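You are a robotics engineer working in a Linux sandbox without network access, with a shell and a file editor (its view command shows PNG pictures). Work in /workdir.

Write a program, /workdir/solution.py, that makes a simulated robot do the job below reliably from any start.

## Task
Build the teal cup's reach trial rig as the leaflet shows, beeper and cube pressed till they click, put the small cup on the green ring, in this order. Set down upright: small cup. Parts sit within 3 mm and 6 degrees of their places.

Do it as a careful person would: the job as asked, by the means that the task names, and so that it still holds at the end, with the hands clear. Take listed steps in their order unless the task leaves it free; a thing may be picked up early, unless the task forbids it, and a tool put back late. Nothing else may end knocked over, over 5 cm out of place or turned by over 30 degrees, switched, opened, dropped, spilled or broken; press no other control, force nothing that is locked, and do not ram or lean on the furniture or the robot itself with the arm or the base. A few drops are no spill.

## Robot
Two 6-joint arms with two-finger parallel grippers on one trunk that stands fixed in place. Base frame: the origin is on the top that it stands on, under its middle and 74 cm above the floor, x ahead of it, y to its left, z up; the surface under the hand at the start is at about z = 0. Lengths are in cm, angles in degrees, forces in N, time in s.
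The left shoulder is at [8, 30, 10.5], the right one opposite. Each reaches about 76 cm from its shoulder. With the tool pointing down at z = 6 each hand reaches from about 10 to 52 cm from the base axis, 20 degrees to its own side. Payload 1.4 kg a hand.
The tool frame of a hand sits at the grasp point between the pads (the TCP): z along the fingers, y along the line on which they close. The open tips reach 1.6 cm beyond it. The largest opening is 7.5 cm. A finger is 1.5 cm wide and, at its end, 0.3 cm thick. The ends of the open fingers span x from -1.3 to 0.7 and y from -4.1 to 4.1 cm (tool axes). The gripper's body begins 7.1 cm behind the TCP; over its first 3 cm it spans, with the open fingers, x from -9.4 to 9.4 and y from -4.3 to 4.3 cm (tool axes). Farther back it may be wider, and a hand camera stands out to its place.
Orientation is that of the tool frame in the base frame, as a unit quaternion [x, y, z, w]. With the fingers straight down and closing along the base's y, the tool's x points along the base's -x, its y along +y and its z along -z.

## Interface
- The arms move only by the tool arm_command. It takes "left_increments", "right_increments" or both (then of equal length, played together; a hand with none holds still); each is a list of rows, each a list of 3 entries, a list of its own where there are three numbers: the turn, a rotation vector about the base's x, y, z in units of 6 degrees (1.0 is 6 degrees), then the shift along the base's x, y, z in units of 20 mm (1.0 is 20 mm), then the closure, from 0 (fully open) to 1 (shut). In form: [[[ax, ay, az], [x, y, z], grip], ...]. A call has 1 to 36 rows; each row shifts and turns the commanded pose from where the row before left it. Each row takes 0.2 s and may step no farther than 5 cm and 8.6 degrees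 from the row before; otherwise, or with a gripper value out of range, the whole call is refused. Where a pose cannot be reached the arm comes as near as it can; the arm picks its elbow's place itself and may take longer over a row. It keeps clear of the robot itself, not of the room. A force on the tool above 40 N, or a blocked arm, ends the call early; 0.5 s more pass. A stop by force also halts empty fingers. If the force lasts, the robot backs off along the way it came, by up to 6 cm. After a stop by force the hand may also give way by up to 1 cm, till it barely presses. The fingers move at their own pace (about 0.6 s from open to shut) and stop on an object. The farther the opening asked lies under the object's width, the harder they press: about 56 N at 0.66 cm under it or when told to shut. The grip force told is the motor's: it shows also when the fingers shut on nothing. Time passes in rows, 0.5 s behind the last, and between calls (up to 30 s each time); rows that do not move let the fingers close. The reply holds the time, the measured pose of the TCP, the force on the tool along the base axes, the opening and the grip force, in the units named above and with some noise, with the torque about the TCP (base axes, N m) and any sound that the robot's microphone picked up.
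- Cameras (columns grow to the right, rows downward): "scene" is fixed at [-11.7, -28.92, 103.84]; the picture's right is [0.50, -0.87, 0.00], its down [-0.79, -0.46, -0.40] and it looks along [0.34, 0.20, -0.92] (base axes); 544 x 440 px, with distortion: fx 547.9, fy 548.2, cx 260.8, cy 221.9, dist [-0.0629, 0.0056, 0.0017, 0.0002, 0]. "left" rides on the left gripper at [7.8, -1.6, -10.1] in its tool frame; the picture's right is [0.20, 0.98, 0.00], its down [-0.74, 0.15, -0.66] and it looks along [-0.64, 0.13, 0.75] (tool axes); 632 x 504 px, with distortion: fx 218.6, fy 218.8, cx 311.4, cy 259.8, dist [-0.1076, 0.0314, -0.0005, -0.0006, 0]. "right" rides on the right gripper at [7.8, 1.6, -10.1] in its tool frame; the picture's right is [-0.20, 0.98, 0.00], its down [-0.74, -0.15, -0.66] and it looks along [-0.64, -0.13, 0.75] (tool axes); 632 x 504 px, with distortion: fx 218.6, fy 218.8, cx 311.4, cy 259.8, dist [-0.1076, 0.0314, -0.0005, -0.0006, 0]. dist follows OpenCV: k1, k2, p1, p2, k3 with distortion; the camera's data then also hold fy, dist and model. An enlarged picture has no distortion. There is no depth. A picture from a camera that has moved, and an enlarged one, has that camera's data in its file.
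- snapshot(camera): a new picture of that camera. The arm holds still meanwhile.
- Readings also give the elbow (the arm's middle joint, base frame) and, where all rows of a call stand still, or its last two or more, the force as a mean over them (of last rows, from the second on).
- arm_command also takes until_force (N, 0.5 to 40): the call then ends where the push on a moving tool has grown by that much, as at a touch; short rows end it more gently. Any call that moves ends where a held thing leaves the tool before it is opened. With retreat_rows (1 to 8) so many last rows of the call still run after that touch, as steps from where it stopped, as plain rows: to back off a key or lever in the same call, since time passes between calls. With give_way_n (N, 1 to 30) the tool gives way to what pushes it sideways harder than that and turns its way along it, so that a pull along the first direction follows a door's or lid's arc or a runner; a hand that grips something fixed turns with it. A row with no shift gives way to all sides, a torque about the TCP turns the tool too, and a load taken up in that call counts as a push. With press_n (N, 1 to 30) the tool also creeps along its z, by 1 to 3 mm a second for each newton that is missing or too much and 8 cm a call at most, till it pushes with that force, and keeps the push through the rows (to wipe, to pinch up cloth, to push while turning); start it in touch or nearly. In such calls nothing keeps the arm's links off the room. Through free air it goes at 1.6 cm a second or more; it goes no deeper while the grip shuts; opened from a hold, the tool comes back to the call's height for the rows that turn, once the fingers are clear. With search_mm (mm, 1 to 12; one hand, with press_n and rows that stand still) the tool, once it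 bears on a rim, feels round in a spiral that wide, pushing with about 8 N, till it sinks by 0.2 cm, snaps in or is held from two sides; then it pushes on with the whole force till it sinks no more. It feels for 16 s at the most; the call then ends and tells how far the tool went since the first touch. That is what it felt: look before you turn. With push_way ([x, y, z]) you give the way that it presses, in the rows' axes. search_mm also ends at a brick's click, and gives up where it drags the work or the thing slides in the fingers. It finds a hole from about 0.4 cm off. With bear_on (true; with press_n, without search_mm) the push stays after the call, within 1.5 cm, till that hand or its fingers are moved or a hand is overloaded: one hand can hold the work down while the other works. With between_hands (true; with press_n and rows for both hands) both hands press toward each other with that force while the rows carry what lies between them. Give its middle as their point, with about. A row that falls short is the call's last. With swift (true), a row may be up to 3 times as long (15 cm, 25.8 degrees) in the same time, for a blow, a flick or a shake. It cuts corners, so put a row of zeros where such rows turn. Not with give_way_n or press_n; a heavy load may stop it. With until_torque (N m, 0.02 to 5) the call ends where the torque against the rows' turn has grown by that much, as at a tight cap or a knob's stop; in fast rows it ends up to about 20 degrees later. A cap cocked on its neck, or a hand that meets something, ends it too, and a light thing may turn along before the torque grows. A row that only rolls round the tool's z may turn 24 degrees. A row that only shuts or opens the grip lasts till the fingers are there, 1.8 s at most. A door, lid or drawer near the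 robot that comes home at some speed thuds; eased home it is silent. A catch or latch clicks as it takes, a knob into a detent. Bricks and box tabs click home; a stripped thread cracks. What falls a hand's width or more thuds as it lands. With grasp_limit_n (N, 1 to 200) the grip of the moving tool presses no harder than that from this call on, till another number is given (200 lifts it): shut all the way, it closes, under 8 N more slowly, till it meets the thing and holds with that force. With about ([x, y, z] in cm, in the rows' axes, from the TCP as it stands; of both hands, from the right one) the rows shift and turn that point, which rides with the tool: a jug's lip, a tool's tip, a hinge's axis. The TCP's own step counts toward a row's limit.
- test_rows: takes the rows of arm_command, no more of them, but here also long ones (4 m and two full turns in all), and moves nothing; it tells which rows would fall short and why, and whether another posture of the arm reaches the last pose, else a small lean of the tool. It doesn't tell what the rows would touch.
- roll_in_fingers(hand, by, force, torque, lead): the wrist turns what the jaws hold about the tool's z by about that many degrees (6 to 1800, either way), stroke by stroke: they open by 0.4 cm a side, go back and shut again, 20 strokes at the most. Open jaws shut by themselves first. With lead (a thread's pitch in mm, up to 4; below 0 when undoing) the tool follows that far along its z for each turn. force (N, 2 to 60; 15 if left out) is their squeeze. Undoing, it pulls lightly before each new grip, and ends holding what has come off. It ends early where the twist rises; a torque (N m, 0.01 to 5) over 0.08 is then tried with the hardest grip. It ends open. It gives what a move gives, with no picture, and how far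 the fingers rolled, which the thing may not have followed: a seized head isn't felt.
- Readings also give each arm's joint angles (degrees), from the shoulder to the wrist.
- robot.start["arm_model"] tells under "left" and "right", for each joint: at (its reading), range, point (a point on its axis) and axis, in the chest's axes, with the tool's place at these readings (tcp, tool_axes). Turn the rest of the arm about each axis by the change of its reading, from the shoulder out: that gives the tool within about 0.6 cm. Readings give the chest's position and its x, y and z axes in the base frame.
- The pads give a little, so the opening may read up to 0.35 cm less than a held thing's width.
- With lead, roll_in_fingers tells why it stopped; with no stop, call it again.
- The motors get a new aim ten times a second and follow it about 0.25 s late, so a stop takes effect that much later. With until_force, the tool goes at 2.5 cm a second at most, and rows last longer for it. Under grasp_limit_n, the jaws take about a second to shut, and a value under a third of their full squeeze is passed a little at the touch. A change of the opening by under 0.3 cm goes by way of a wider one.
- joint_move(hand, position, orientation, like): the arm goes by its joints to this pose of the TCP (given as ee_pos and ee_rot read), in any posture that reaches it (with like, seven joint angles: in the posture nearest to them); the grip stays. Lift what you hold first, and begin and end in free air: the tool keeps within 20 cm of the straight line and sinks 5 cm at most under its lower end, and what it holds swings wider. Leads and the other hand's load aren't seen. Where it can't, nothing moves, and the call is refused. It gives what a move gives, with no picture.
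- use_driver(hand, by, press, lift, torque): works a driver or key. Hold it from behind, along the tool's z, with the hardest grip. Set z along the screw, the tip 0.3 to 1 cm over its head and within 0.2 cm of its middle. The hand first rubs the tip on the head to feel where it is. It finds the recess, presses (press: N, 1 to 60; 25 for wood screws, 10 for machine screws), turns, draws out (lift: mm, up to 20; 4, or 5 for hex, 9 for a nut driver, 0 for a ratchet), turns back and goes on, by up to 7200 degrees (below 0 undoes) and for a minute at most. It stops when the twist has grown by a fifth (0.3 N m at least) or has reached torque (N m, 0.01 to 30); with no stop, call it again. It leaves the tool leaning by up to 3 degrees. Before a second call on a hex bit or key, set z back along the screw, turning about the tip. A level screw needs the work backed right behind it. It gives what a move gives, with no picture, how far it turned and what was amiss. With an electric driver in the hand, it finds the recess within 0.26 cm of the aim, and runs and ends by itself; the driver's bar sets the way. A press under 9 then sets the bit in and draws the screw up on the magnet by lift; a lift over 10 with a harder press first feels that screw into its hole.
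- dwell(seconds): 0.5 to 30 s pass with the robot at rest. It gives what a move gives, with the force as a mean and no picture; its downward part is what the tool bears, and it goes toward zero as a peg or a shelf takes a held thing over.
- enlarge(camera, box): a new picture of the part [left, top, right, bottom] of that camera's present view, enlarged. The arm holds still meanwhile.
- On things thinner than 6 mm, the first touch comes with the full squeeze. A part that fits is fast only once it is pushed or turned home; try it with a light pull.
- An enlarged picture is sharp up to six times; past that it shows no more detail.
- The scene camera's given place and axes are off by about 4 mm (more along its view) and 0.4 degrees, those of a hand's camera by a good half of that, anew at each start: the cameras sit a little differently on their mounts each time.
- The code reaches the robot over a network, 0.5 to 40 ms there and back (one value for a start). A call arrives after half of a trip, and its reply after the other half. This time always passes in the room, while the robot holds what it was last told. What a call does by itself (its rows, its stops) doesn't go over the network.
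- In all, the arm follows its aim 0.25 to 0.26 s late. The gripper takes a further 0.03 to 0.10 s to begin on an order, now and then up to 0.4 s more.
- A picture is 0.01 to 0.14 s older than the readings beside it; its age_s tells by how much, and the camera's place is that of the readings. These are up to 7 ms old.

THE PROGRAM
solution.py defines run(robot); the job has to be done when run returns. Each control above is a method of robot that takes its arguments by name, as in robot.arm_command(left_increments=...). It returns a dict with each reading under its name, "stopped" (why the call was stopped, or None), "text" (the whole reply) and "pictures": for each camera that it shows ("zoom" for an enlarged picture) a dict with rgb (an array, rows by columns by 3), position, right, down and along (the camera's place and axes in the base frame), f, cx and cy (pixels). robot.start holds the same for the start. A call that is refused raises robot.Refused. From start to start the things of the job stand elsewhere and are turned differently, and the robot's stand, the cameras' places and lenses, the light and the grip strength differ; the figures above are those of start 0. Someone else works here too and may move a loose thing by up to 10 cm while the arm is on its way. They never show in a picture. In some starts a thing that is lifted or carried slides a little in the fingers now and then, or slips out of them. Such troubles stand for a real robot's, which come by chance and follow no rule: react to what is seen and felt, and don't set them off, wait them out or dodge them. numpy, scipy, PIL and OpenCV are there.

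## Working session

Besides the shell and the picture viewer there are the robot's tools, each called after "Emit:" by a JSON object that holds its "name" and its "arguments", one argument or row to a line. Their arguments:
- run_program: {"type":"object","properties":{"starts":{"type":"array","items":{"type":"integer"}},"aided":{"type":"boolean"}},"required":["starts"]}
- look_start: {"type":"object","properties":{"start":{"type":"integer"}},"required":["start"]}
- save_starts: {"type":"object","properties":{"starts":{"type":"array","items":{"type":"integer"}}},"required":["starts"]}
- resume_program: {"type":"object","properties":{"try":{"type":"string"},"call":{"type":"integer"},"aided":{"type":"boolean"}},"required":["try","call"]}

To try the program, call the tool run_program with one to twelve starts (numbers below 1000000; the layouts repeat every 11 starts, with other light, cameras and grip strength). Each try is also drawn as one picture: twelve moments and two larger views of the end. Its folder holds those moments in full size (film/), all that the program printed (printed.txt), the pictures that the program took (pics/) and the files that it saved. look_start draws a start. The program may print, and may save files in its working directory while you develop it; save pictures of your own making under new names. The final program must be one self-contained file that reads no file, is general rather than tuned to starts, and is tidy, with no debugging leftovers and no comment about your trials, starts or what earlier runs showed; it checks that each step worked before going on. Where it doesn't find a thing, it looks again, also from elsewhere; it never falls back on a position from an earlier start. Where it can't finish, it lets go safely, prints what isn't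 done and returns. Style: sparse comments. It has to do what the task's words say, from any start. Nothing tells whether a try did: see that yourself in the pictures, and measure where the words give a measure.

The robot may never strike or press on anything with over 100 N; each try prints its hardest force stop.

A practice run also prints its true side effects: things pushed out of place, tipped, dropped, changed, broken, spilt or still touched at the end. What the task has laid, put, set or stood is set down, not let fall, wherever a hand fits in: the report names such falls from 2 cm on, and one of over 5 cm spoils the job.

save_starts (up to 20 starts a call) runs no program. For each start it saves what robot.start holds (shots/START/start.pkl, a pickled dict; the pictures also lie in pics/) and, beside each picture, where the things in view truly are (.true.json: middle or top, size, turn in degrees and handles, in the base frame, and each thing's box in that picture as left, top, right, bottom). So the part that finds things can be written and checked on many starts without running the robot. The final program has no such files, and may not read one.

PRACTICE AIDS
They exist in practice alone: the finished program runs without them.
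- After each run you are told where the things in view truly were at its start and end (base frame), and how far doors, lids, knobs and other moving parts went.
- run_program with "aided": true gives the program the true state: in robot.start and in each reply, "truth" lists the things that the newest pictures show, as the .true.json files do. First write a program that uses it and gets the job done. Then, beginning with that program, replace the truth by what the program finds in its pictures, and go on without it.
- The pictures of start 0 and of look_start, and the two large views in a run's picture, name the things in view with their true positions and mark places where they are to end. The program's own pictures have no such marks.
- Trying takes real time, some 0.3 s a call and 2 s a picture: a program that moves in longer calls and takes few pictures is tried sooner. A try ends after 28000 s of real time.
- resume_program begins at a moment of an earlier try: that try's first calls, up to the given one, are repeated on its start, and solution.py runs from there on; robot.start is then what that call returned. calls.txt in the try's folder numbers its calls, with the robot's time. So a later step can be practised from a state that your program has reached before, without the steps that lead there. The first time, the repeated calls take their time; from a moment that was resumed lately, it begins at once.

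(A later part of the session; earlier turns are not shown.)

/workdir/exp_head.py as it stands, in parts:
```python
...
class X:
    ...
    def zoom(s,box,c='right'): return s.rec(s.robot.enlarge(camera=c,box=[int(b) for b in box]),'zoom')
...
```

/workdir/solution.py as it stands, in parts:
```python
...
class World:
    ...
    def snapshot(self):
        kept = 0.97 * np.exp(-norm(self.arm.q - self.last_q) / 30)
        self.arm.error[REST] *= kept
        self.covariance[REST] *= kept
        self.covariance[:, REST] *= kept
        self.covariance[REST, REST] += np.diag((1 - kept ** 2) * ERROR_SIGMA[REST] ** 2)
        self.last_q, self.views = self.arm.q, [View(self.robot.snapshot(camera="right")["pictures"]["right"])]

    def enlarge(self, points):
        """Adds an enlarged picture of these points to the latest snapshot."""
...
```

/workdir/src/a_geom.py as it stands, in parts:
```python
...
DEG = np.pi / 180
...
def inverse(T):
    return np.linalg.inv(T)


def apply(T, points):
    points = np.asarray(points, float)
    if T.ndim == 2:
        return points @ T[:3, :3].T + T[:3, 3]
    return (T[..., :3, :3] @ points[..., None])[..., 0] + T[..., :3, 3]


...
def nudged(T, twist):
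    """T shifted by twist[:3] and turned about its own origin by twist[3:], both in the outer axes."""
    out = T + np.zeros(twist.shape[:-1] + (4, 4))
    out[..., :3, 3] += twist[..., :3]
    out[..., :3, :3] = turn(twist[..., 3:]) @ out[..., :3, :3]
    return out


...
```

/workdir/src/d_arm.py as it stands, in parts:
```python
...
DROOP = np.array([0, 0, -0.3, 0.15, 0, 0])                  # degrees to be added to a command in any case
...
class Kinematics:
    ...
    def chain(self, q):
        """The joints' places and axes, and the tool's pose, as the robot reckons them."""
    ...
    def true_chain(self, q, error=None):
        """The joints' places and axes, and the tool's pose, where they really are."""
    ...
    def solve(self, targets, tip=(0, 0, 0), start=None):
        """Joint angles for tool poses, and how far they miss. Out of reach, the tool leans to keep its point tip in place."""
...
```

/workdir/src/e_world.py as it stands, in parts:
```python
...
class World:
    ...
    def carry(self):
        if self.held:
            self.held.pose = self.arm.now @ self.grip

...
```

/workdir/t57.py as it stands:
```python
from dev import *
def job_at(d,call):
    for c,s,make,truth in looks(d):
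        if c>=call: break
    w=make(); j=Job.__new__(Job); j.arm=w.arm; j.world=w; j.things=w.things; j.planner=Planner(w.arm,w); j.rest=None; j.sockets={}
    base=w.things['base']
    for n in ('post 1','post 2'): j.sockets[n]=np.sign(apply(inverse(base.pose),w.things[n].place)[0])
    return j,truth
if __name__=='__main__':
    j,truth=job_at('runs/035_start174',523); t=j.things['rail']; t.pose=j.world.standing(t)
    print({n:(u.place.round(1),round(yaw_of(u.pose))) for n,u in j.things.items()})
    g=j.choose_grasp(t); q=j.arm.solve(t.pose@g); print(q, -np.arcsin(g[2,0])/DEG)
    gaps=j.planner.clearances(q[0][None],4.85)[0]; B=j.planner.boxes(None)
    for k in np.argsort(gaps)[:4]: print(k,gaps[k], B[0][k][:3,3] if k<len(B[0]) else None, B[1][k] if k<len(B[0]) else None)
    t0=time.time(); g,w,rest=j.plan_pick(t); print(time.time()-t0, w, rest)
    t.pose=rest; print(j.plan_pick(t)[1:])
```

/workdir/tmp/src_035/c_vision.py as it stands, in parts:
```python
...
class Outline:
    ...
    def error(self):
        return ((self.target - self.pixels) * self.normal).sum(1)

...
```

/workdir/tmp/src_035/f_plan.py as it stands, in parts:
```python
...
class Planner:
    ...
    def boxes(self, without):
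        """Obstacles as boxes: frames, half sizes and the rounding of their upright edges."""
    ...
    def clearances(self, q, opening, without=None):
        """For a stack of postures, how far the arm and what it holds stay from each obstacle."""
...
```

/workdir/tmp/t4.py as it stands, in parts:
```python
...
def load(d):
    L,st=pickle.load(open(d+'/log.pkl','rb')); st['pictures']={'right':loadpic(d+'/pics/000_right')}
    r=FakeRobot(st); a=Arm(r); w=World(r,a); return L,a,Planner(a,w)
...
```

View /workdir/runs/036_start181/film.png

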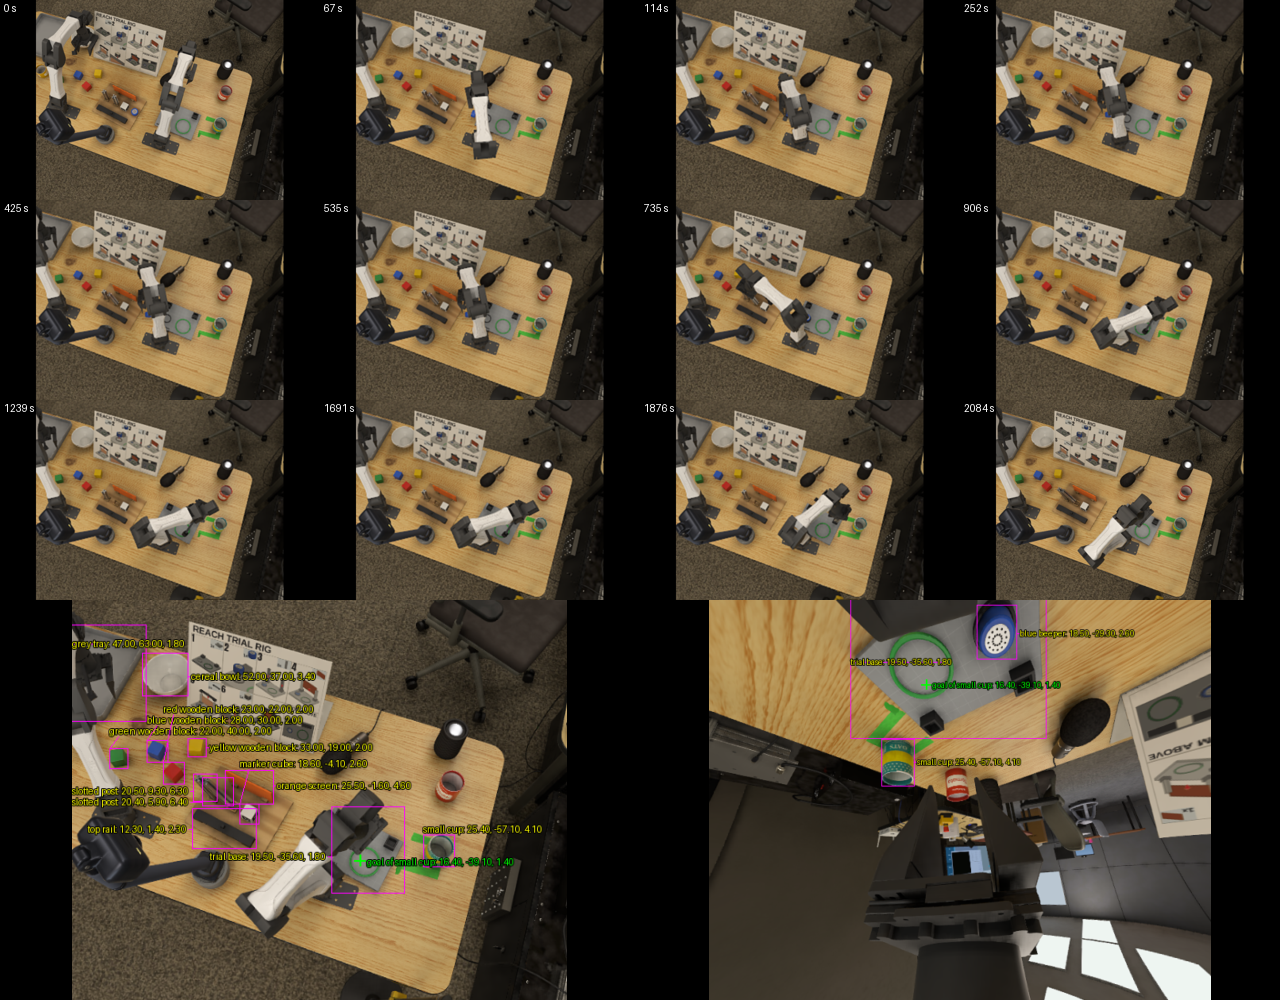

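```bash
cd /workdir; sed -n 587,680p runs/036_start181/debug.txt | sed 's/ lead \[[^]]*\]//' | cut -c1-190
```

```text
== pick post 2 call 237 t=730.4 cpu=551
   grasp yaw 79 lean 25
    [238] travel at [21.6   1.17 15.15] F [-0.3 -1.   0.4] w 4.23 
  fit370 [239] v1 board:0.65/40 post 1:0.69/61 post 2:0.50/67 cube:0.94/53 screen:0.91/41 rail:0.67/39 dcam [ 0.21 -0.01 -0.04] [-0.05 -0.33 -0.03]
  fit371 [239] v1 board:0.64/38 post 1:0.72/54 post 2:0.56/66 cube:0.94/53 screen:0.91/41 rail:0.67/39 dcam [ 0.2  -0.01 -0.04] [-0.04 -0.35 -0.03]
  fit372 [240] v2 board:0.53/124 post 1:0.63/123 post 2:0.33/281 cube:0.93/54 screen:0.89/117 rail:0.53/122 dcam [-0.02  0.01 -0.04] [-0.   -0.1  -0.05]
    [241] straight at [21.63  2.21 13.89] F [ 0.   0.7 -0.1] w 4.23 
    [242] straight at [21.6   2.17  8.46] F [ 0.2 -0.5  0.9] w 4.23 
  fit373 [243] v1 board:0.64/52 post 2:0.49/101 dcam [ 0.12 -0.    0.06] [-0.08 -0.02  0.18]
    [244] nudge at [21.52  1.96  8.27] F [-0.1  1.1  0.6] w 4.23 
    [245] jaws at [21.49  1.88  8.12] F [0.2 1.  0.2] w 1.91 
    [246] straight at [21.49  1.83 11.79] F [-0.6  0.3 -1. ] w 1.91 
   !! SCAN 247 post 2 0.3
  fit374 [247] v1 post 2:0.44/70 dcam [0. 0. 0.] [0. 0. 0.]
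  fit375 [247] v1 post 2:0.70/73 dcam [0. 0. 0.] [0. 0. 0.]
   !! SLID post 2 [ 0.52  0.01 -0.3   0.56  6.49 -0.32]
     grip [3.31 0.01 6.3 ] d [ 0.52  0.01 -0.3   0.56  6.49 -0.32] 
== place post 2 call 247 t=745.7 cpu=558
    [248] travel at [ 25.19 -43.52  13.44] F [-0.1  0.   1.2] w 1.91 rel [ 0.   -0.43  4.94] tilt [-0.06  0.41] yaw -0.2
   !! SCAN 249 post 2 0.3
  fit376 [249] v1 post 2:0.73/82 dcam [0. 0. 0.] [0. 0. 0.]
     grip [3.36 0.05 6.13] d [ 0.21  0.03  0.08 -0.05  1.08  0.03] rel [-0.03 -0.69  5.05] tilt [1.09 0.15] yaw -0.3
  fit377 [249] v1 base:0.92/185 post 2:0.74/82 beeper:0.00/0 dcam [-0.09 -0.12  0.01] [-0.2  -0.08  0.02]
     grip [3.38 0.05 6.13] d [ 0.01  0.01 -0.   -0.    0.12  0.  ] rel [ 0.15 -0.78  5.08] tilt [1.13 0.32] yaw -0.3
  fit378 [250] v2 base:0.84/447 post 2:0.66/188 beeper:0.00/0 dcam [-0.1  -0.1  -0.17] [ 0.23 -0.5   0.1 ]
     grip [3.36 0.06 6.13] d [-0.01  0.01  0.01 -0.03  0.03 -0.01] rel [ 0.18 -0.77  5.01] tilt [0.65 0.07] yaw -0.1
    [251] straight at [ 25.47 -43.56  10.91] F [0.1 0.2 0.5] w 1.91 rel [-0.07 -0.2   2.54] tilt [ 0.21 -0.17] yaw -0.1
    [252] nudge at [ 25.6  -43.78  10.84] F [ 0.5 -0.7  0.2] w 1.91 rel [0.16 0.01 2.47] tilt [-0.18  0.07] yaw -0.5
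    [253] nudge at [ 25.62 -43.68  10.82] F [ 0.1 -0.8  0.3] w 1.91 rel [0.05 0.01 2.46] tilt [-0.11  0.01] yaw -0.3
  fit379 [254] v1 post 2:0.80/82 dcam [0. 0. 0.] [0. 0. 0.]
     grip [3.39 0.05 6.13] d [ 0.03 -0.01 -0.    0.07  0.23 -0.03] rel [ 0.02 -0.    2.45] tilt [0.27 0.06] yaw -0.3
  fit380 [254] v1 base:0.91/201 post 2:0.81/82 beeper:0.00/0 dcam [-0.03 -0.05 -0.01] [-0.11 -0.11 -0.12]
     grip [3.39 0.05 6.13] d [ 0.   -0.   -0.    0.02  0.04 -0.01] rel [ 0.13 -0.01  2.47] tilt [0.2  0.18] yaw -0.5
  fit381 [255] v2 base:0.79/474 post 2:0.65/186 beeper:0.00/0 dcam [-0.03 -0.02 -0.04] [ 0.08 -0.12  0.  ]
     grip [3.35 0.05 6.14] d [-0.04 -0.    0.01  0.01 -0.21  0.01] rel [0.14 0.02 2.46] tilt [-0.12  0.13] yaw -0.5
    [256] nudge at [ 25.63 -43.72  10.82] F [-0.3  0.   1. ] w 1.91 rel [0.12 0.04 2.46] tilt [-0.15  0.19] yaw -0.2
    [257] nudge at [ 25.67 -43.67  10.84] F [-0.3 -0.2 -1.1] w 1.91 rel [0.05 0.08 2.47] tilt [-0.24  0.07] yaw -0.1
    [258] nudge at [ 25.65 -43.68  10.82] F [ 0.4 -0.9 -0.1] w 1.91 rel [0.05 0.06 2.45] tilt [-0.22  0.  ] yaw -0.2
    [259] nudge at [ 25.61 -43.68  10.81] F [ 1.5 -0.5 -0.2] w 1.91 rel [0.06 0.03 2.44] tilt [-0.29  0.  ] yaw -0.2
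    [260] nudge at [ 25.61 -43.61  10.71] F [-0.1  0.2 -0.4] w 1.91 rel [-0.05  0.    2.35] tilt [-0.22 -0.38] yaw -0.6
    [261] nudge at [ 25.6  -43.61  10.72] F [ 0.9 -0.6  0.1] w 1.91 rel [-0.02 -0.    2.36] tilt [-0.21 -0.11] yaw -0.3
    [262] nudge at [ 25.74 -43.65   9.86] F [ 1.7 -1.   0.5] w 1.91 rel [0.03 0.21 1.5 ] tilt [-0.69  0.25] yaw -0.1
    [263] straight at [ 25.67 -43.68   9.55] F [-2.1  1.2  8.1] w 1.91 rel [0.11 0.2  1.2 ] tilt [-1.09  0.62] yaw -0.2
    [264] push at [ 25.69 -43.56   9.53] F [ 0.6 -0.5  3.5] w 1.91 rel [-0.02  0.19  1.18] tilt [-1.11  0.5 ] yaw -0.2
    [265] push at [ 25.65 -43.48   9.51] F [ 1.4 -0.9  5.7] w 1.91 rel [-0.09  0.17  1.15] tilt [-1.26  0.59] yaw -0.2
    [266] push at [ 25.67 -43.55   9.55] F [-0.5  0.1  1.4] w 1.91 rel [-0.    0.21  1.2 ] tilt [-1.36  0.79] yaw -0.2
  fit382 [267] v1 post 2:0.73/74 dcam [0. 0. 0.] [0. 0. 0.]
     grip [3.4  0.04 6.12] d [ 0.05 -0.01 -0.02  0.08  0.36 -0.03] rel [-0.03  0.17  1.2 ] tilt [-0.87  0.82] yaw -0.2
  fit383 [267] v1 base:0.89/225 post 2:0.74/74 beeper:0.00/0 dcam [-0.03 -0.03 -0.04] [-0.2  -0.04  0.  ]
     grip [3.41 0.04 6.11] d [ 0.01 -0.   -0.01  0.02  0.08 -0.01] rel [0.05 0.14 1.18] tilt [-0.84  1.03] yaw -0.2
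  fit384 [268] v2 base:0.74/479 post 2:0.64/139 beeper:0.00/0 dcam [-0.02  0.   -0.01] [-0.04 -0.09 -0.01]
     grip [3.43 0.03 6.1 ] d [ 0.02 -0.   -0.01  0.03  0.21 -0.03] rel [0.06 0.11 1.19] tilt [-0.71  1.08] yaw -0.2
   inserted False
    [269] straight at [ 25.52 -43.49  10.33] F [ 0.6  1.  -5.8] w 1.91 rel [ 0.01 -0.09  1.96] tilt [-0.28  1.06] yaw -0.1
    [270] straight at [ 25.6  -43.68  10.16] F [ 0.6  0.1 -6.5] w 1.91 rel [ 0.09 -0.11  1.78] tilt [0.68 0.05] yaw -0.5
    [271] nudge at [ 25.58 -43.66  10.38] F [ 0.9  0.6 -6. ] w 1.9 rel [ 0.07 -0.1   2.  ] tilt [0.39 0.09] yaw -0.4
    [272] nudge at [ 25.59 -43.6   10.51] F [ 0.5 -0.4 -5.3] w 1.9 rel [ 0.01 -0.12  2.13] tilt [0.47 0.07] yaw -0.3
    [273] nudge at [ 25.65 -43.48  10.96] F [ 0.9 -0.9 -0.6] w 1.9 rel [-0.09  0.07  2.59] tilt [-0.58  0.49] yaw -0.0
  fit385 [274] v1 post 2:0.77/83 dcam [0. 0. 0.] [0. 0. 0.]
     grip [3.39 0.02 6.11] d [-0.04 -0.01  0.01  0.07 -0.18 -0.04] rel [-0.11  0.11  2.61] tilt [-0.64  0.56] yaw -0.0
  fit386 [274] v1 base:0.90/204 post 2:0.77/83 beeper:0.00/0 dcam [0.06 0.   0.03] [-0.06 -0.08  0.12]
     grip [3.39 0.02 6.11] d [-0.   -0.    0.    0.01 -0.02 -0.01] rel [-0.14  0.21  2.67] tilt [-0.74  0.64] yaw 0.1
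  fit387 [275] v2 base:0.46/467 post 2:0.66/187 beeper:0.00/0 dcam [ 0.04 -0.03  0.02] [ 0.13  0.2  -0.  ]
    [276] nudge at [ 25.49 -43.22  11.02] F [-0.6  0.6 -1.7] w 1.9 rel [-0.4  -0.14  2.67] tilt [-0.38 -0.17] yaw 0.1
    [277] nudge at [ 25.51 -43.26  10.89] F [ 0.2  0.9 -1.8] w 1.9 rel [-0.38 -0.14  2.53] tilt [-0.08 -0.33] yaw 0.2
    [278] nudge at [ 25.55 -43.33  10.87] F [-1.5 -0.9 -1.6] w 1.9 rel [-0.31 -0.11  2.51] tilt [ 0.02 -0.25] yaw 0.1
    [279] nudge at [ 25.59 -43.35  10.88] F [-1.   0.6 -0.8] w 1.9 rel [-0.28 -0.07  2.52] tilt [ 0.05 -0.19] yaw 0.2
    [280] nudge at [ 25.56 -43.59  10.9 ] F [ 0.2  0.9 -1.4] w 1.9 rel [-0.02 -0.07  2.54] tilt [0.02 0.07] yaw 0.4
    [281] nudge at [ 25.62 -43.59  10.87] F [ 0.1  0.9 -1.4] w 1.9 rel [-0.03 -0.01  2.5 ] tilt [0.06 0.01] yaw 0.4
    [282] nudge at [ 26.04 -43.9   10.64] F [-0.4  0.1  2.1] w 1.9 rel [0.32 0.57 2.29] tilt [-0.88  0.9 ] yaw 0.6
    [283] push at [ 26.03 -43.86  10.65] F [0.3 0.1 2.1] w 1.9 rel [0.26 0.55 2.3 ] tilt [-0.86  0.77] yaw 0.7
    [284] push at [ 26.02 -43.82  10.63] F [0.3 0.2 4.6] w 1.9 rel [0.21 0.51 2.28] tilt [-0.7   0.61] yaw 0.6
    [285] push at [ 26.01 -43.94  10.67] F [-0.9  0.6 -1.8] w 1.9 rel [0.35 0.53 2.32] tilt [-0.71  0.82] yaw 0.7
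  fit388 [286] v1 post 2:0.77/83 dcam [0. 0. 0.] [0. 0. 0.]
     grip [3.39 0.01 6.11] d [-0.   -0.01 -0.01  0.06 -0.01 -0.03] rel [0.34 0.52 2.33] tilt [-0.66  0.87] yaw 0.7
  fit389 [286] v1 base:0.92/170 post 2:0.77/83 beeper:0.00/0 dcam [ 0.03  0.02 -0.02] [-0.09 -0.07  0.05]
     grip [3.39 0.01 6.11] d [-0.   -0.   -0.    0.01 -0.   -0.01] rel [0.32 0.57 2.33] tilt [-0.74  0.98] yaw 0.8
  fit390 [287] v2 base:0.80/372 post 2:0.66/187 beeper:0.00/0 dcam [-0.02 -0.06 -0.07] [ 0.09 -0.22  0.13]
     grip [3.34 0.01 6.13] d [-0.05 -0.    0.03  0.01 -0.23 -0.  ] rel [0.33 0.66 2.3 ] tilt [-1.19  0.92] yaw 0.9
   inserted False
    [288] straight at [ 26.28 -44.19  11.47] F [-0.8  0.9 -2.7] w 1.9 rel [0.63 1.   3.14] tilt [-1.77  1.58] yaw 1.0
    [289] straight at [ 25.87 -43.83  11.39] F [ 1.5 -0.5 -0.5] w 1.9 rel [0.23 0.44 3.05] tilt [-1.01  0.72] yaw 0.3
    [290] nudge at [ 25.68 -43.77  11.14] F [ 0.3  0.2 -0.2] w 1.9 rel [0.18 0.18 2.79] tilt [-0.51  0.41] yaw -0.1
    [291] nudge at [ 25.62 -43.74  10.94] F [-0.3  0.1  1.4] w 1.9 rel [0.11 0.08 2.59] tilt [-0.31 -0.02] yaw -0.3
    [292] nudge at [ 25.57 -43.66  10.85] F [ 0.   0.1 -0.7] w 1.9 rel [ 0.01 -0.02  2.5 ] tilt [ 0.05 -0.22] yaw -0.1
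  fit391 [293] v1 post 2:0.78/83 dcam [0. 0. 0.] [0. 0. 0.]
     grip [3.39 0.01 6.12] d [ 0.05 -0.   -0.02  0.04  0.17 -0.02] rel [ 0.01 -0.08  2.49] tilt [ 0.31 -0.23] yaw -0.1
  fit392 [293] v1 base:0.92/204 post 2:0.78/83 beeper:0.00/0 dcam [-0.01  0.01 -0.01] [-0.02  0.01  0.01]
     grip [3.39 0.   6.11] d [ 0.   -0.   -0.    0.01  0.01 -0.  ] rel [-0.01 -0.1   2.48] tilt [ 0.33 -0.21] yaw -0.1
  fit393 [294] v2 base:0.84/498 post 2:0.64/187 beeper:0.00/0 dcam [-0.02 -0.04 -0.05] [ 0.1  -0.13  0.04]
     grip [3.35 0.01 6.14] d [-0.04  0.    0.02 -0.01 -0.23  0.02] rel [ 0.   -0.04  2.45] tilt [-0.02 -0.3 ] yaw -0.0
    [295] nudge at [ 25.76 -43.68  10.18] F [ 1.1 -1.6  0.5] w 1.9 rel [0.01 0.22 1.82] tilt [-0.39 -0.09] yaw 0.3
    [296] push at [ 25.74 -43.64  10.16] F [ 1.5 -0.5  2. ] w 1.9 rel [-0.05  0.18  1.81] tilt [-0.32 -0.26] yaw 0.2
    [297] push at [ 25.73 -43.63   9.82] F [ 3.6 -1.   2.2] w 1.9 rel [-0.12  0.12  1.47] tilt [-0.02 -0.85] yaw 0.0
```

```bash
cd /workdir; cat > t58.py <<'E'
from t57 import *
d='runs/036_start181'
j,truth=job_at(d,14)
LOG,st=pickle.load(open(d+'/log.pkl','rb'))
n=0
for e in LOG:
    if e[0] not in('state','world'):
        n+=1
        if n==15: rows=e[1]['right_increments']; print(len(rows))
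    if e[0]=='state' and n==15: aim,q,bias,pre=e[1:]; print(pre,aim,q)
j.world.carry()
Q=np.linspace(pre[1],q,25)
G=j.planner.clearances(Q,3.87); B=j.planner.boxes(None)
for k in np.argsort(G.min(0))[:4]: print(k,G[:,k].round(1), B[0][k][:3,3] if k<len(B[0]) else None)
print(np.array([[*r[0],*r[1]] for r in rows]))
for t in truth: print(t['name'],t.get('centre'))
print({n:u.centre for n,u in j.things.items()})
E
OMP_NUM_THREADS=1 python3 t58.py
```

```text
11
(array([ 59.62,   2.65, 116.76,  64.5 ,  91.5 , -19.86]), array([ 59.61,   3.12, 117.61,  63.89,  91.39, -20.  ])) [ 63.99  17.62 127.69  78.95 125.16 -33.05] [ 63.64  17.01 127.6   79.32 124.77 -32.82]
21 [2.2 1.8 1.5 1.3 1.  0.8 0.6 0.9 1.4 2.  2.4 2.5 2.3 2.2 2.1 1.9 1.7 1.5 1.3 1.2 1.3 1.2 1.1 1.  0.8] [21.34 -0.78  0.4 ]
0 [3.  2.6 2.3 2.1 1.8 1.6 1.4 1.3 1.2 1.1 1.  1.  1.  1.  1.1 1.2 1.3 1.4 1.6 1.7 1.9 1.8 1.7 1.7 1.6] [ 0.  0. -5.]
36 [2.2 2.3 2.  1.9 1.9 1.6 1.6 1.4 1.3 1.2 1.2 1.3 1.2 1.2 1.4 1.4 1.5 1.5 1.7 1.9 2.2 2.5 2.9 3.2 2.8] [20.16 -4.14  2.59]
8 [11.1 10.4  9.7  9.   8.3  7.6  6.9  6.2  5.6  4.9  4.3  3.8  3.2  2.8  2.4  2.1  1.9  1.7  1.7  1.4  1.4  1.2  1.3  1.3  1.5] [ 21.82 -35.06   0.7 ]
[[-1.09 -0.16  0.38  0.19 -1.18  0.34]
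 [-1.09 -0.1   0.44  0.2  -1.12  0.48]
 [-1.09 -0.05  0.49  0.22 -1.04  0.6 ]
 [-1.09  0.01  0.53  0.24 -0.94  0.71]
 [ 0.09 -0.05  0.38 -0.24  0.1  -0.07]
 [-0.86 -0.    0.47  0.22 -0.34 -0.41]
 [-0.86  0.01  0.5   0.21 -0.33 -0.36]
 [-0.85  0.03  0.53  0.2  -0.33 -0.31]
 [-0.84  0.05  0.55  0.19 -0.31 -0.26]
 [-0.84  0.07  0.57  0.19 -0.29 -0.22]
 [ 0.    0.    0.    0.    0.    0.  ]]
trial base [21.8, -34.9, 1.8]
slotted post [20.3, 7.8, 6.3]
slotted post [19.4, 1.4, 6.3]
orange screen [25.5, -1.6, 4.6]
top rail [12.3, 1.4, 2.3]
marker cube [18.6, -4.1, 2.6]
blue beeper [17.7, -10.5, 4.3]
small cup [25.4, -57.1, 4.1]
green ring None
plywood parts board [18.6, -0.5, 1.2]
yellow corn tub [23.0, 52.0, 2.8]
green wooden block [22.0, 40.0, 2.0]
blue wooden block [28.0, 30.0, 2.0]
cereal bowl [52.0, 37.0, 3.4]
grey tray [47.0, 63.0, 1.8]
foam windscreen [42.0, -21.7, 3.7]
{'base': array([ 21.82, -35.06,   1.8 ]), 'board': array([21.34, -0.78,  1.2 ]), 'post 1': array([22.5 ,  7.65,  6.3 ]), 'post 2': array([21.26,  1.27,  6.3 ]), 'cube': array([20.16, -4.14,  2.59]), 'beeper': array([ 18.89, -10.65,   4.19]), 'screen': array([27.24, -1.97,  4.59]), 'rail': array([14.19,  1.64,  2.3 ]), 'cup': array([ 23.62, -57.46,   4.04])}
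```

```bash
cd /workdir; cat >> t58.py <<'E'
T=j.arm.chain(pre[0])[2]; P=[T]
for r in rows: P.append(nudged(P[-1],np.r_[np.array(r[1])*2,np.array(r[0])*6*DEG]))
err=j.arm.error.copy(); j.arm.error=0*err; Q=[pre[0]]
for T in P[1:]: Q.append(j.arm.solve(T,start=Q[-1])[0])
j.arm.error=err; Q=np.array(Q)-DROOP; print(Q)
G=j.planner.clearances(Q,3.87)
for k in np.argsort(G.min(0))[:8]: print(k,G[:,k].round(1), B[0][k][:3,3] if k<len(B[0]) else None)
for k in range(len(B[0])):
    if abs(B[0][k][2,3]-6.3)<0.1: print('post',G[:,k].round(1),B[0][k][:3,3])
for q in Q[:6]:
    p,_,T=j.arm.true_chain(q); print(p[2:].round(1).tolist(), apply(T,[-9.4,0,-7.1]))
E
OMP_NUM_THREADS=1 python3 t58.py | tail -28; ls runs/036_start181/pics | head -20
```

```text
[[ 59.62   2.65 117.06  64.35  91.5  -19.86]
 [ 59.33   3.   116.95  69.14  95.89 -21.96]
 [ 59.04   3.36 116.85  73.93 100.28 -24.05]
 [ 58.75   3.71 116.74  78.71 104.66 -26.15]
 [ 58.46   4.06 116.63  83.5  109.05 -28.25]
 [ 60.53   2.8  117.96  82.73 109.14 -28.47]
 [ 61.22   5.76 119.96  81.95 112.34 -29.38]
 [ 61.92   8.73 121.97  81.16 115.55 -30.3 ]
 [ 62.61  11.69 123.98  80.37 118.75 -31.22]
 [ 63.3   14.65 125.98  79.59 121.96 -32.13]
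 [ 63.99  17.62 127.99  78.8  125.16 -33.05]
 [ 63.99  17.62 127.99  78.8  125.16 -33.05]]
21 [2.6 2.9 3.6 5.4 7.7 7.5 6.1 4.5 3.1 1.9 0.5 0.5] [21.34 -0.78  0.4 ]
8 [11.3  9.   7.1  6.2  6.4  6.4  5.2  4.   2.9  1.9  1.2  1.2] [ 21.82 -35.06   0.7 ]
0 [3.4 3.7 4.3 5.2 6.3 6.2 5.2 4.4 3.7 2.5 1.3 1.3] [ 0.  0. -5.]
35 [1.8 2.9 4.3 5.7 6.9 6.9 5.2 3.5 2.4 2.2 2.7 2.7] [21.26  1.27  6.3 ]
37 [2.8 2.4 2.  1.9 2.1 2.8 2.4 2.5 2.8 3.2 3.9 3.9] [27.24 -1.97  4.59]
9 [14.1 11.5  9.3  7.8  7.3  7.4  6.3  5.2  4.1  3.1  2.1  2.1] [ 20.58 -28.86   1.7 ]
36 [2.5 3.4 4.2 4.8 6.1 5.9 4.8 3.8 3.1 2.9 2.4 2.4] [20.16 -4.14  2.59]
6 [8.7 7.1 6.3 6.6 7.5 7.  6.6 5.9 5.1 4.2 3.4 3.4] [  6. -30.   0.]
post [ 7.9  9.3 10.6 11.2 11.5 11.5 10.1  9.1  8.6  8.6  9.2  9.2] [22.5   7.65  6.3 ]
post [1.8 2.9 4.3 5.7 6.9 6.9 5.2 3.5 2.4 2.2 2.7 2.7] [21.26  1.27  6.3 ]
[[6.8, -27.0, 36.5], [19.7, -6.4, 30.1], [21.8, -3.0, 22.7], [19.8, -6.4, 19.2]] [20.74 -1.53 13.1 ]
[[6.9, -26.9, 36.5], [19.9, -6.3, 30.0], [21.7, -3.6, 22.2], [19.7, -7.3, 19.1]] [20.59 -3.11 12.53]
[[7.0, -26.8, 36.5], [20.1, -6.3, 29.9], [21.5, -4.1, 21.9], [19.6, -8.2, 19.1]] [20.41 -4.74 12.14]
[[7.1, -26.7, 36.5], [20.3, -6.3, 29.7], [21.3, -4.7, 21.6], [19.5, -9.1, 19.3]] [20.21 -6.39 11.93]
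[[7.2, -26.5, 36.5], [20.5, -6.2, 29.6], [21.1, -5.2, 21.3], [19.4, -9.9, 19.5]] [20.01 -8.04 11.9 ]
[[6.8, -27.0, 36.5], [19.3, -6.2, 29.6], [20.0, -5.1, 21.3], [18.4, -9.8, 19.5]] [19.01 -7.84 11.9 ]
000_left.json
000_left.png
000_right.json
000_right.png
000_scene.json
000_scene.png
003_right.json
003_right.png
006_right.json
006_right.png
008_right.json
008_right.png
009_zoom.json
009_zoom.png
013_right.json
013_right.png
016_right.json
016_right.png
027_right.json
027_right.png
```

```bash
cd /workdir; cat >> t58.py <<'E'
post=j.things['post 2']
for q in Q[4:]:
    p,_,T=j.arm.true_chain(q); print('post top in tool',apply(inverse(T),apply(post.pose,[0,-0,11])).round(1), 'joints',p[2:].round(1).tolist())
print(j.arm.points, j.arm.tool)
E
OMP_NUM_THREADS=1 python3 t58.py | tail -18; ls runs/036_start181/film | head -20; sed -n 1,30p runs/036_start181/calls.txt | cut -c1-150
```

```text
[[6.8, -27.0, 36.5], [19.3, -6.2, 29.6], [20.0, -5.1, 21.3], [18.4, -9.8, 19.5]] [19.01 -7.84 11.9 ]
post top in tool [-17.9  -1.3 -11. ] joints [[7.2, -26.5, 36.5], [20.5, -6.2, 29.6], [21.1, -5.2, 21.3], [19.4, -9.9, 19.5]]
post top in tool [-17.7  -2.6 -10.7] joints [[6.8, -27.0, 36.5], [19.3, -6.2, 29.6], [20.0, -5.1, 21.3], [18.4, -9.8, 19.5]]
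post top in tool [-16.7  -3.5 -13.3] joints [[7.4, -25.8, 36.4], [19.4, -5.5, 27.4], [19.7, -4.9, 19.1], [18.3, -9.7, 17.6]]
post top in tool [-15.4  -4.5 -15.7] joints [[8.1, -24.6, 36.2], [19.3, -4.9, 25.2], [19.4, -4.8, 16.8], [18.2, -9.8, 15.8]]
post top in tool [-13.9  -5.6 -17.9] joints [[8.7, -23.3, 36.0], [19.2, -4.4, 23.0], [18.9, -4.9, 14.7], [17.9, -10.1, 14.1]]
post top in tool [-12.1  -6.7 -19.9] joints [[9.2, -22.1, 35.7], [18.9, -4.2, 20.9], [18.4, -5.2, 12.6], [17.6, -10.4, 12.4]]
post top in tool [-10.1  -7.8 -21.6] joints [[9.7, -20.9, 35.3], [18.6, -4.0, 18.8], [17.8, -5.6, 10.6], [17.2, -10.8, 10.9]]
post top in tool [-10.1  -7.8 -21.6] joints [[9.7, -20.9, 35.3], [18.6, -4.0, 18.8], [17.8, -5.6, 10.6], [17.2, -10.8, 10.9]]
[[  6.02 -30.     6.42]
 [  8.02 -29.98  10.51]
 [ 19.77 -29.88  34.15]
 [ 44.88 -29.68  36.57]
 [ 48.64 -29.65  29.07]
 [ 44.61 -29.66  25.64]] [[ -1.     0.    -0.02  39.88]
 [  0.     1.     0.01 -29.56]
 [  0.02   0.01  -1.    12.65]
 [  0.     0.     0.     1.  ]]
00_0s.png
01_67s.png
02_114s.png
03_252s.png
04_425s.png
05_535s.png
06_735s.png
07_906s.png
08_1239s.png
09_1691s.png
10_1876s.png
11_2084s.png
1 2.2 s arm_command
2 4.8 s arm_command
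3 4.9 s snapshot
4 24.0 s arm_command
5 24.0 s snapshot
6 27.3 s arm_command
7 27.3 s snapshot
8 28.2 s enlarge
9 30.4 s arm_command
10 31.7 s arm_command
11 31.7 s snapshot
12 33.3 s arm_command
13 34.9 s arm_command
14 34.9 s snapshot
15 41.8 s arm_command
16 42.9 s arm_command
17 44.9 s arm_command
18 46.2 s arm_command
19 47.5 s arm_command
20 50.5 s arm_command
21 54.7 s arm_command
22 54.8 s snapshot
23 66.6 s arm_command
24 66.6 s snapshot
25 67.5 s enlarge
26 90.7 s arm_command
27 90.7 s snapshot
28 91.4 s enlarge
29 95.5 s arm_command
30 97.1 s arm_command
```

```bash
cd /workdir; python3 - <<'E'
import pickle
LOG,st=pickle.load(open('runs/036_start181/log.pkl','rb'))
calls=[e for e in LOG if e[0] not in('state','world')]
rows=calls[14][1]['right_increments']
open('solution.py','w').write(f'''
ROWS={rows!r}
def show(tag,r):
    print(tag,r["right_joint angles"],[(t["centre"],t.get("tilt")) for t in r.get("truth") or [] if "post" in t["name"]])
def run(robot):
    robot.dwell(seconds=7); show("wait",robot.snapshot(camera="scene"))
    for k,row in enumerate(ROWS[:10]):
        show(k,robot.arm_command(right_increments=[row]))
    robot.enlarge(camera="scene",box=[130,170,330,330])
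''')
E
```

```text
(no output)
```

Emit:
{"name": "resume_program", "arguments": {
  "try": "036_start181",
  "call": 14,
  "aided": true
}}

```text
start 181: the program crashed; ended at 43 s after 2 calls; force stops 0; side effects: trial beeper is still touched; picture: runs/037_start181/film.png
truly, at the start (base frame, cm): trial base middle [21.8, -34.9, 1.8], turned -94.0 degrees; slotted post middle [20.3, 7.8, 6.3], turned -98.0 degrees; slotted post middle [19.4, 1.4, 6.3], turned -98.0 degrees; orange screen middle [25.5, -1.6, 4.6], turned -98.0 degrees; top rail middle [12.3, 1.4, 2.3], turned -98.0 degrees; marker cube middle [18.6, -4.1, 2.6], turned -98.0 degrees; blue beeper middle [17.6, -10.5, 2.0], turned -98.0 degrees; small cup middle [25.4, -57.1, 4.1], turned -130.0 degrees; green ring top [19.0, -38.7, 1.4], turned -94.0 degrees; foam windscreen middle [42.0, -21.7, 3.7], turned -26.0 degrees; microphone middle [47.5, -24.4, 2.8], turned -26.0 degrees; microphone mute button middle [50.6, -26.0, 4.3], slid to -0.0 (shut 0.0, open 0.2); blue wooden block middle [28.0, 30.0, 2.0], turned -93.0 degrees; yellow wooden block middle [33.0, 19.0, 2.0], turned -76.0 degrees; cereal bowl middle [52.0, 37.0, 3.4], turned -90.0 degrees; red wooden block middle [23.0, 22.0, 2.0], turned -110.0 degrees
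truly, at the end (base frame, cm): trial base middle [21.8, -34.9, 1.8], turned -94.0 degrees; slotted post middle [20.3, 7.8, 6.3], turned -98.0 degrees; slotted post middle [19.4, 1.4, 6.3], turned -98.0 degrees; orange screen middle [25.5, -1.6, 4.6], turned -98.0 degrees; top rail middle [12.3, 1.4, 2.3], turned -98.0 degrees; marker cube middle [18.6, -4.1, 2.6], turned -98.0 degrees; blue beeper middle [17.7, -10.5, 4.3], turned -98.0 degrees; small cup middle [25.4, -57.1, 4.1], turned -130.0 degrees; green ring top [19.0, -38.7, 1.4], turned -94.0 degrees; plywood parts board middle [18.6, -0.5, 1.2], turned -98.0 degrees; yellow corn tub middle [23.0, 52.0, 2.8], turned -60.0 degrees; green wooden block middle [22.0, 40.0, 2.0], turned -59.0 degrees; blue wooden block middle [28.0, 30.0, 2.0], turned -93.0 degrees; cereal bowl middle [52.0, 37.0, 3.4], turned -90.0 degrees; grey tray middle [47.0, 63.0, 1.8], turned 0.0 degrees; foam windscreen middle [42.0, -21.7, 3.7], turned -26.0 degrees
truly, parts that move: microphone mute button slides from 0 (shut) to 2 (open) mm: -0 at the start, -0 to -0 on the way, -0 at the end
Traceback (most recent call last):
  File "solution.py", line 6, in run
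    robot.dwell(seconds=7); show("wait",robot.snapshot(camera="scene"))
                            ~~~~^^^^^^^^^^^^^^^^^^^^^^^^^^^^^^^^^^^^^^^
  File "solution.py", line 4, in show
    print(tag,r["right_joint angles"],[(t["centre"],t.get("tilt")) for t in r.get("truth") or [] if "post" in t["name"]])
              ~^^^^^^^^^^^^^^^^^^^^^^
KeyError: 'right_joint angles'
```

```bash
cd /workdir; sed -i 's/r\["right_joint angles"\]/r.get("right_joint angles")/' solution.py
```

```text
(no output)
```

Emit:
{"name": "resume_program", "arguments": {
  "try": "036_start181",
  "call": 14,
  "aided": true
}}

```text
start 181: the program ran to its end; ended at 50 s after 13 calls; force stops 0; side effects: trial beeper is still touched; picture: runs/038_start181/film.png
truly, at the start (base frame, cm): trial base middle [21.8, -34.9, 1.8], turned -94.0 degrees; slotted post middle [20.3, 7.8, 6.3], turned -98.0 degrees; slotted post middle [19.4, 1.4, 6.3], turned -98.0 degrees; orange screen middle [25.5, -1.6, 4.6], turned -98.0 degrees; top rail middle [12.3, 1.4, 2.3], turned -98.0 degrees; marker cube middle [18.6, -4.1, 2.6], turned -98.0 degrees; blue beeper middle [17.6, -10.5, 2.0], turned -98.0 degrees; small cup middle [25.4, -57.1, 4.1], turned -130.0 degrees; green ring top [19.0, -38.7, 1.4], turned -94.0 degrees; foam windscreen middle [42.0, -21.7, 3.7], turned -26.0 degrees; microphone middle [47.5, -24.4, 2.8], turned -26.0 degrees; microphone mute button middle [50.6, -26.0, 4.3], slid to -0.0 (shut 0.0, open 0.2); blue wooden block middle [28.0, 30.0, 2.0], turned -93.0 degrees; yellow wooden block middle [33.0, 19.0, 2.0], turned -76.0 degrees; cereal bowl middle [52.0, 37.0, 3.4], turned -90.0 degrees; red wooden block middle [23.0, 22.0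, 2.0], turned -110.0 degrees
truly, at the end (base frame, cm): trial base middle [21.8, -34.9, 1.8], turned -94.0 degrees; slotted post middle [20.3, 7.8, 6.3], turned -98.0 degrees; slotted post middle [19.4, 1.4, 6.3], turned -99.0 degrees; orange screen middle [25.5, -1.6, 4.6], turned -98.0 degrees; top rail middle [12.3, 1.4, 2.3], turned -98.0 degrees; blue beeper middle [20.6, -23.8, 5.1], turned -69.0 degrees; small cup middle [25.4, -57.1, 4.1], turned -130.0 degrees; green ring top [19.0, -38.7, 1.4], turned -94.0 degrees; yellow corn tub middle [23.0, 52.0, 2.8], turned -60.0 degrees; green wooden block middle [22.0, 40.0, 2.0], turned -59.0 degrees; foam windscreen middle [42.0, -21.7, 3.7], turned -26.0 degrees; blue wooden block middle [28.0, 30.0, 2.0], turned -93.0 degrees; plywood parts board middle [18.6, -0.5, 1.2], turned -98.0 degrees; cereal bowl middle [52.0, 37.0, 3.4], turned -90.0 degrees; grey tray middle [47.0, 63.0, 1.8], turned 0.0 degrees; microphone middle [47.5, -24.4, 2.8], turned -26.0 degrees
truly, parts that move: microphone mute button slides from 0 (shut) to 2 (open) mm: -0 at the start, -0 to -0 on the way, -0 at the end
wait None [([20.3, 7.8, 6.3], 0), ([19.4, 1.4, 6.3], 0)]
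0 [59.5, 2.8, 0.0, 117.4, 68.8, 95.4, -21.6] [([20.3, 7.8, 6.3], 0), ([19.4, 1.4, 6.3], 0)]
1 [59.3, 2.9, 0.0, 117.2, 73.6, 99.9, -23.7] [([20.3, 7.8, 6.3], 0), ([19.4, 1.4, 6.3], 0)]
2 [59.0, 3.4, 0.0, 117.0, 78.2, 104.2, -25.7] [([20.3, 7.8, 6.3], 0), ([19.4, 1.4, 6.3], 0)]
3 [58.8, 3.4, 0.0, 116.9, 83.0, 108.5, -27.9] [([20.3, 7.8, 6.3], 0), ([19.4, 1.4, 6.3], 0)]
4 [60.1, 3.2, 0.0, 117.3, 82.9, 108.5, -28.2] [([20.3, 7.8, 6.3], 0), ([19.4, 1.4, 6.3], 0)]
5 [60.7, 5.2, 0.0, 119.2, 82.5, 111.7, -29.5] [([20.3, 7.8, 6.3], 0), ([19.4, 1.4, 6.3], 0)]
6 [61.5, 8.0, 0.0, 121.3, 81.7, 114.9, -30.3] [([20.3, 7.8, 6.3], 0), ([19.4, 1.4, 6.3], 0)]
7 [62.3, 10.9, 0.0, 123.6, 80.7, 118.3, -30.9] [([20.3, 7.8, 6.3], 0), ([19.4, 1.4, 6.3], 0)]
8 [62.8, 14.4, 0.0, 125.3, 79.9, 121.3, -31.8] [([20.3, 7.8, 6.3], 0), ([19.4, 1.4, 6.3], 0)]
9 [63.8, 17.1, 0.0, 127.5, 79.0, 124.5, -32.9] [([20.3, 7.8, 6.3], 0), ([19.4, 1.4, 6.3], 0)]
```

```bash
cd /workdir; ls runs/038_start181/pics | tail -4; python3 - <<'E'
import cv2,glob
a=cv2.imread(sorted(glob.glob('runs/038_start181/pics/*zoom.png'))[-1]); b=cv2.imread('start0/pics/000_scene.png'); print(a.shape,b.shape)
import numpy as np
c=cv2.resize(b[0:220,0:272],(544,440),interpolation=cv2.INTER_CUBIC)
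h=max(a.shape[0],440); pad=lambda x:np.vstack([x,np.zeros((h-x.shape[0],x.shape[1],3),'u1')])
cv2.imwrite('tmp/v.png',np.hstack([pad(a),pad(c)]))
E
```

```text
021_scene.json
021_scene.png
033_zoom.json
033_zoom.png
(442, 544, 3) (440, 544, 3)
```

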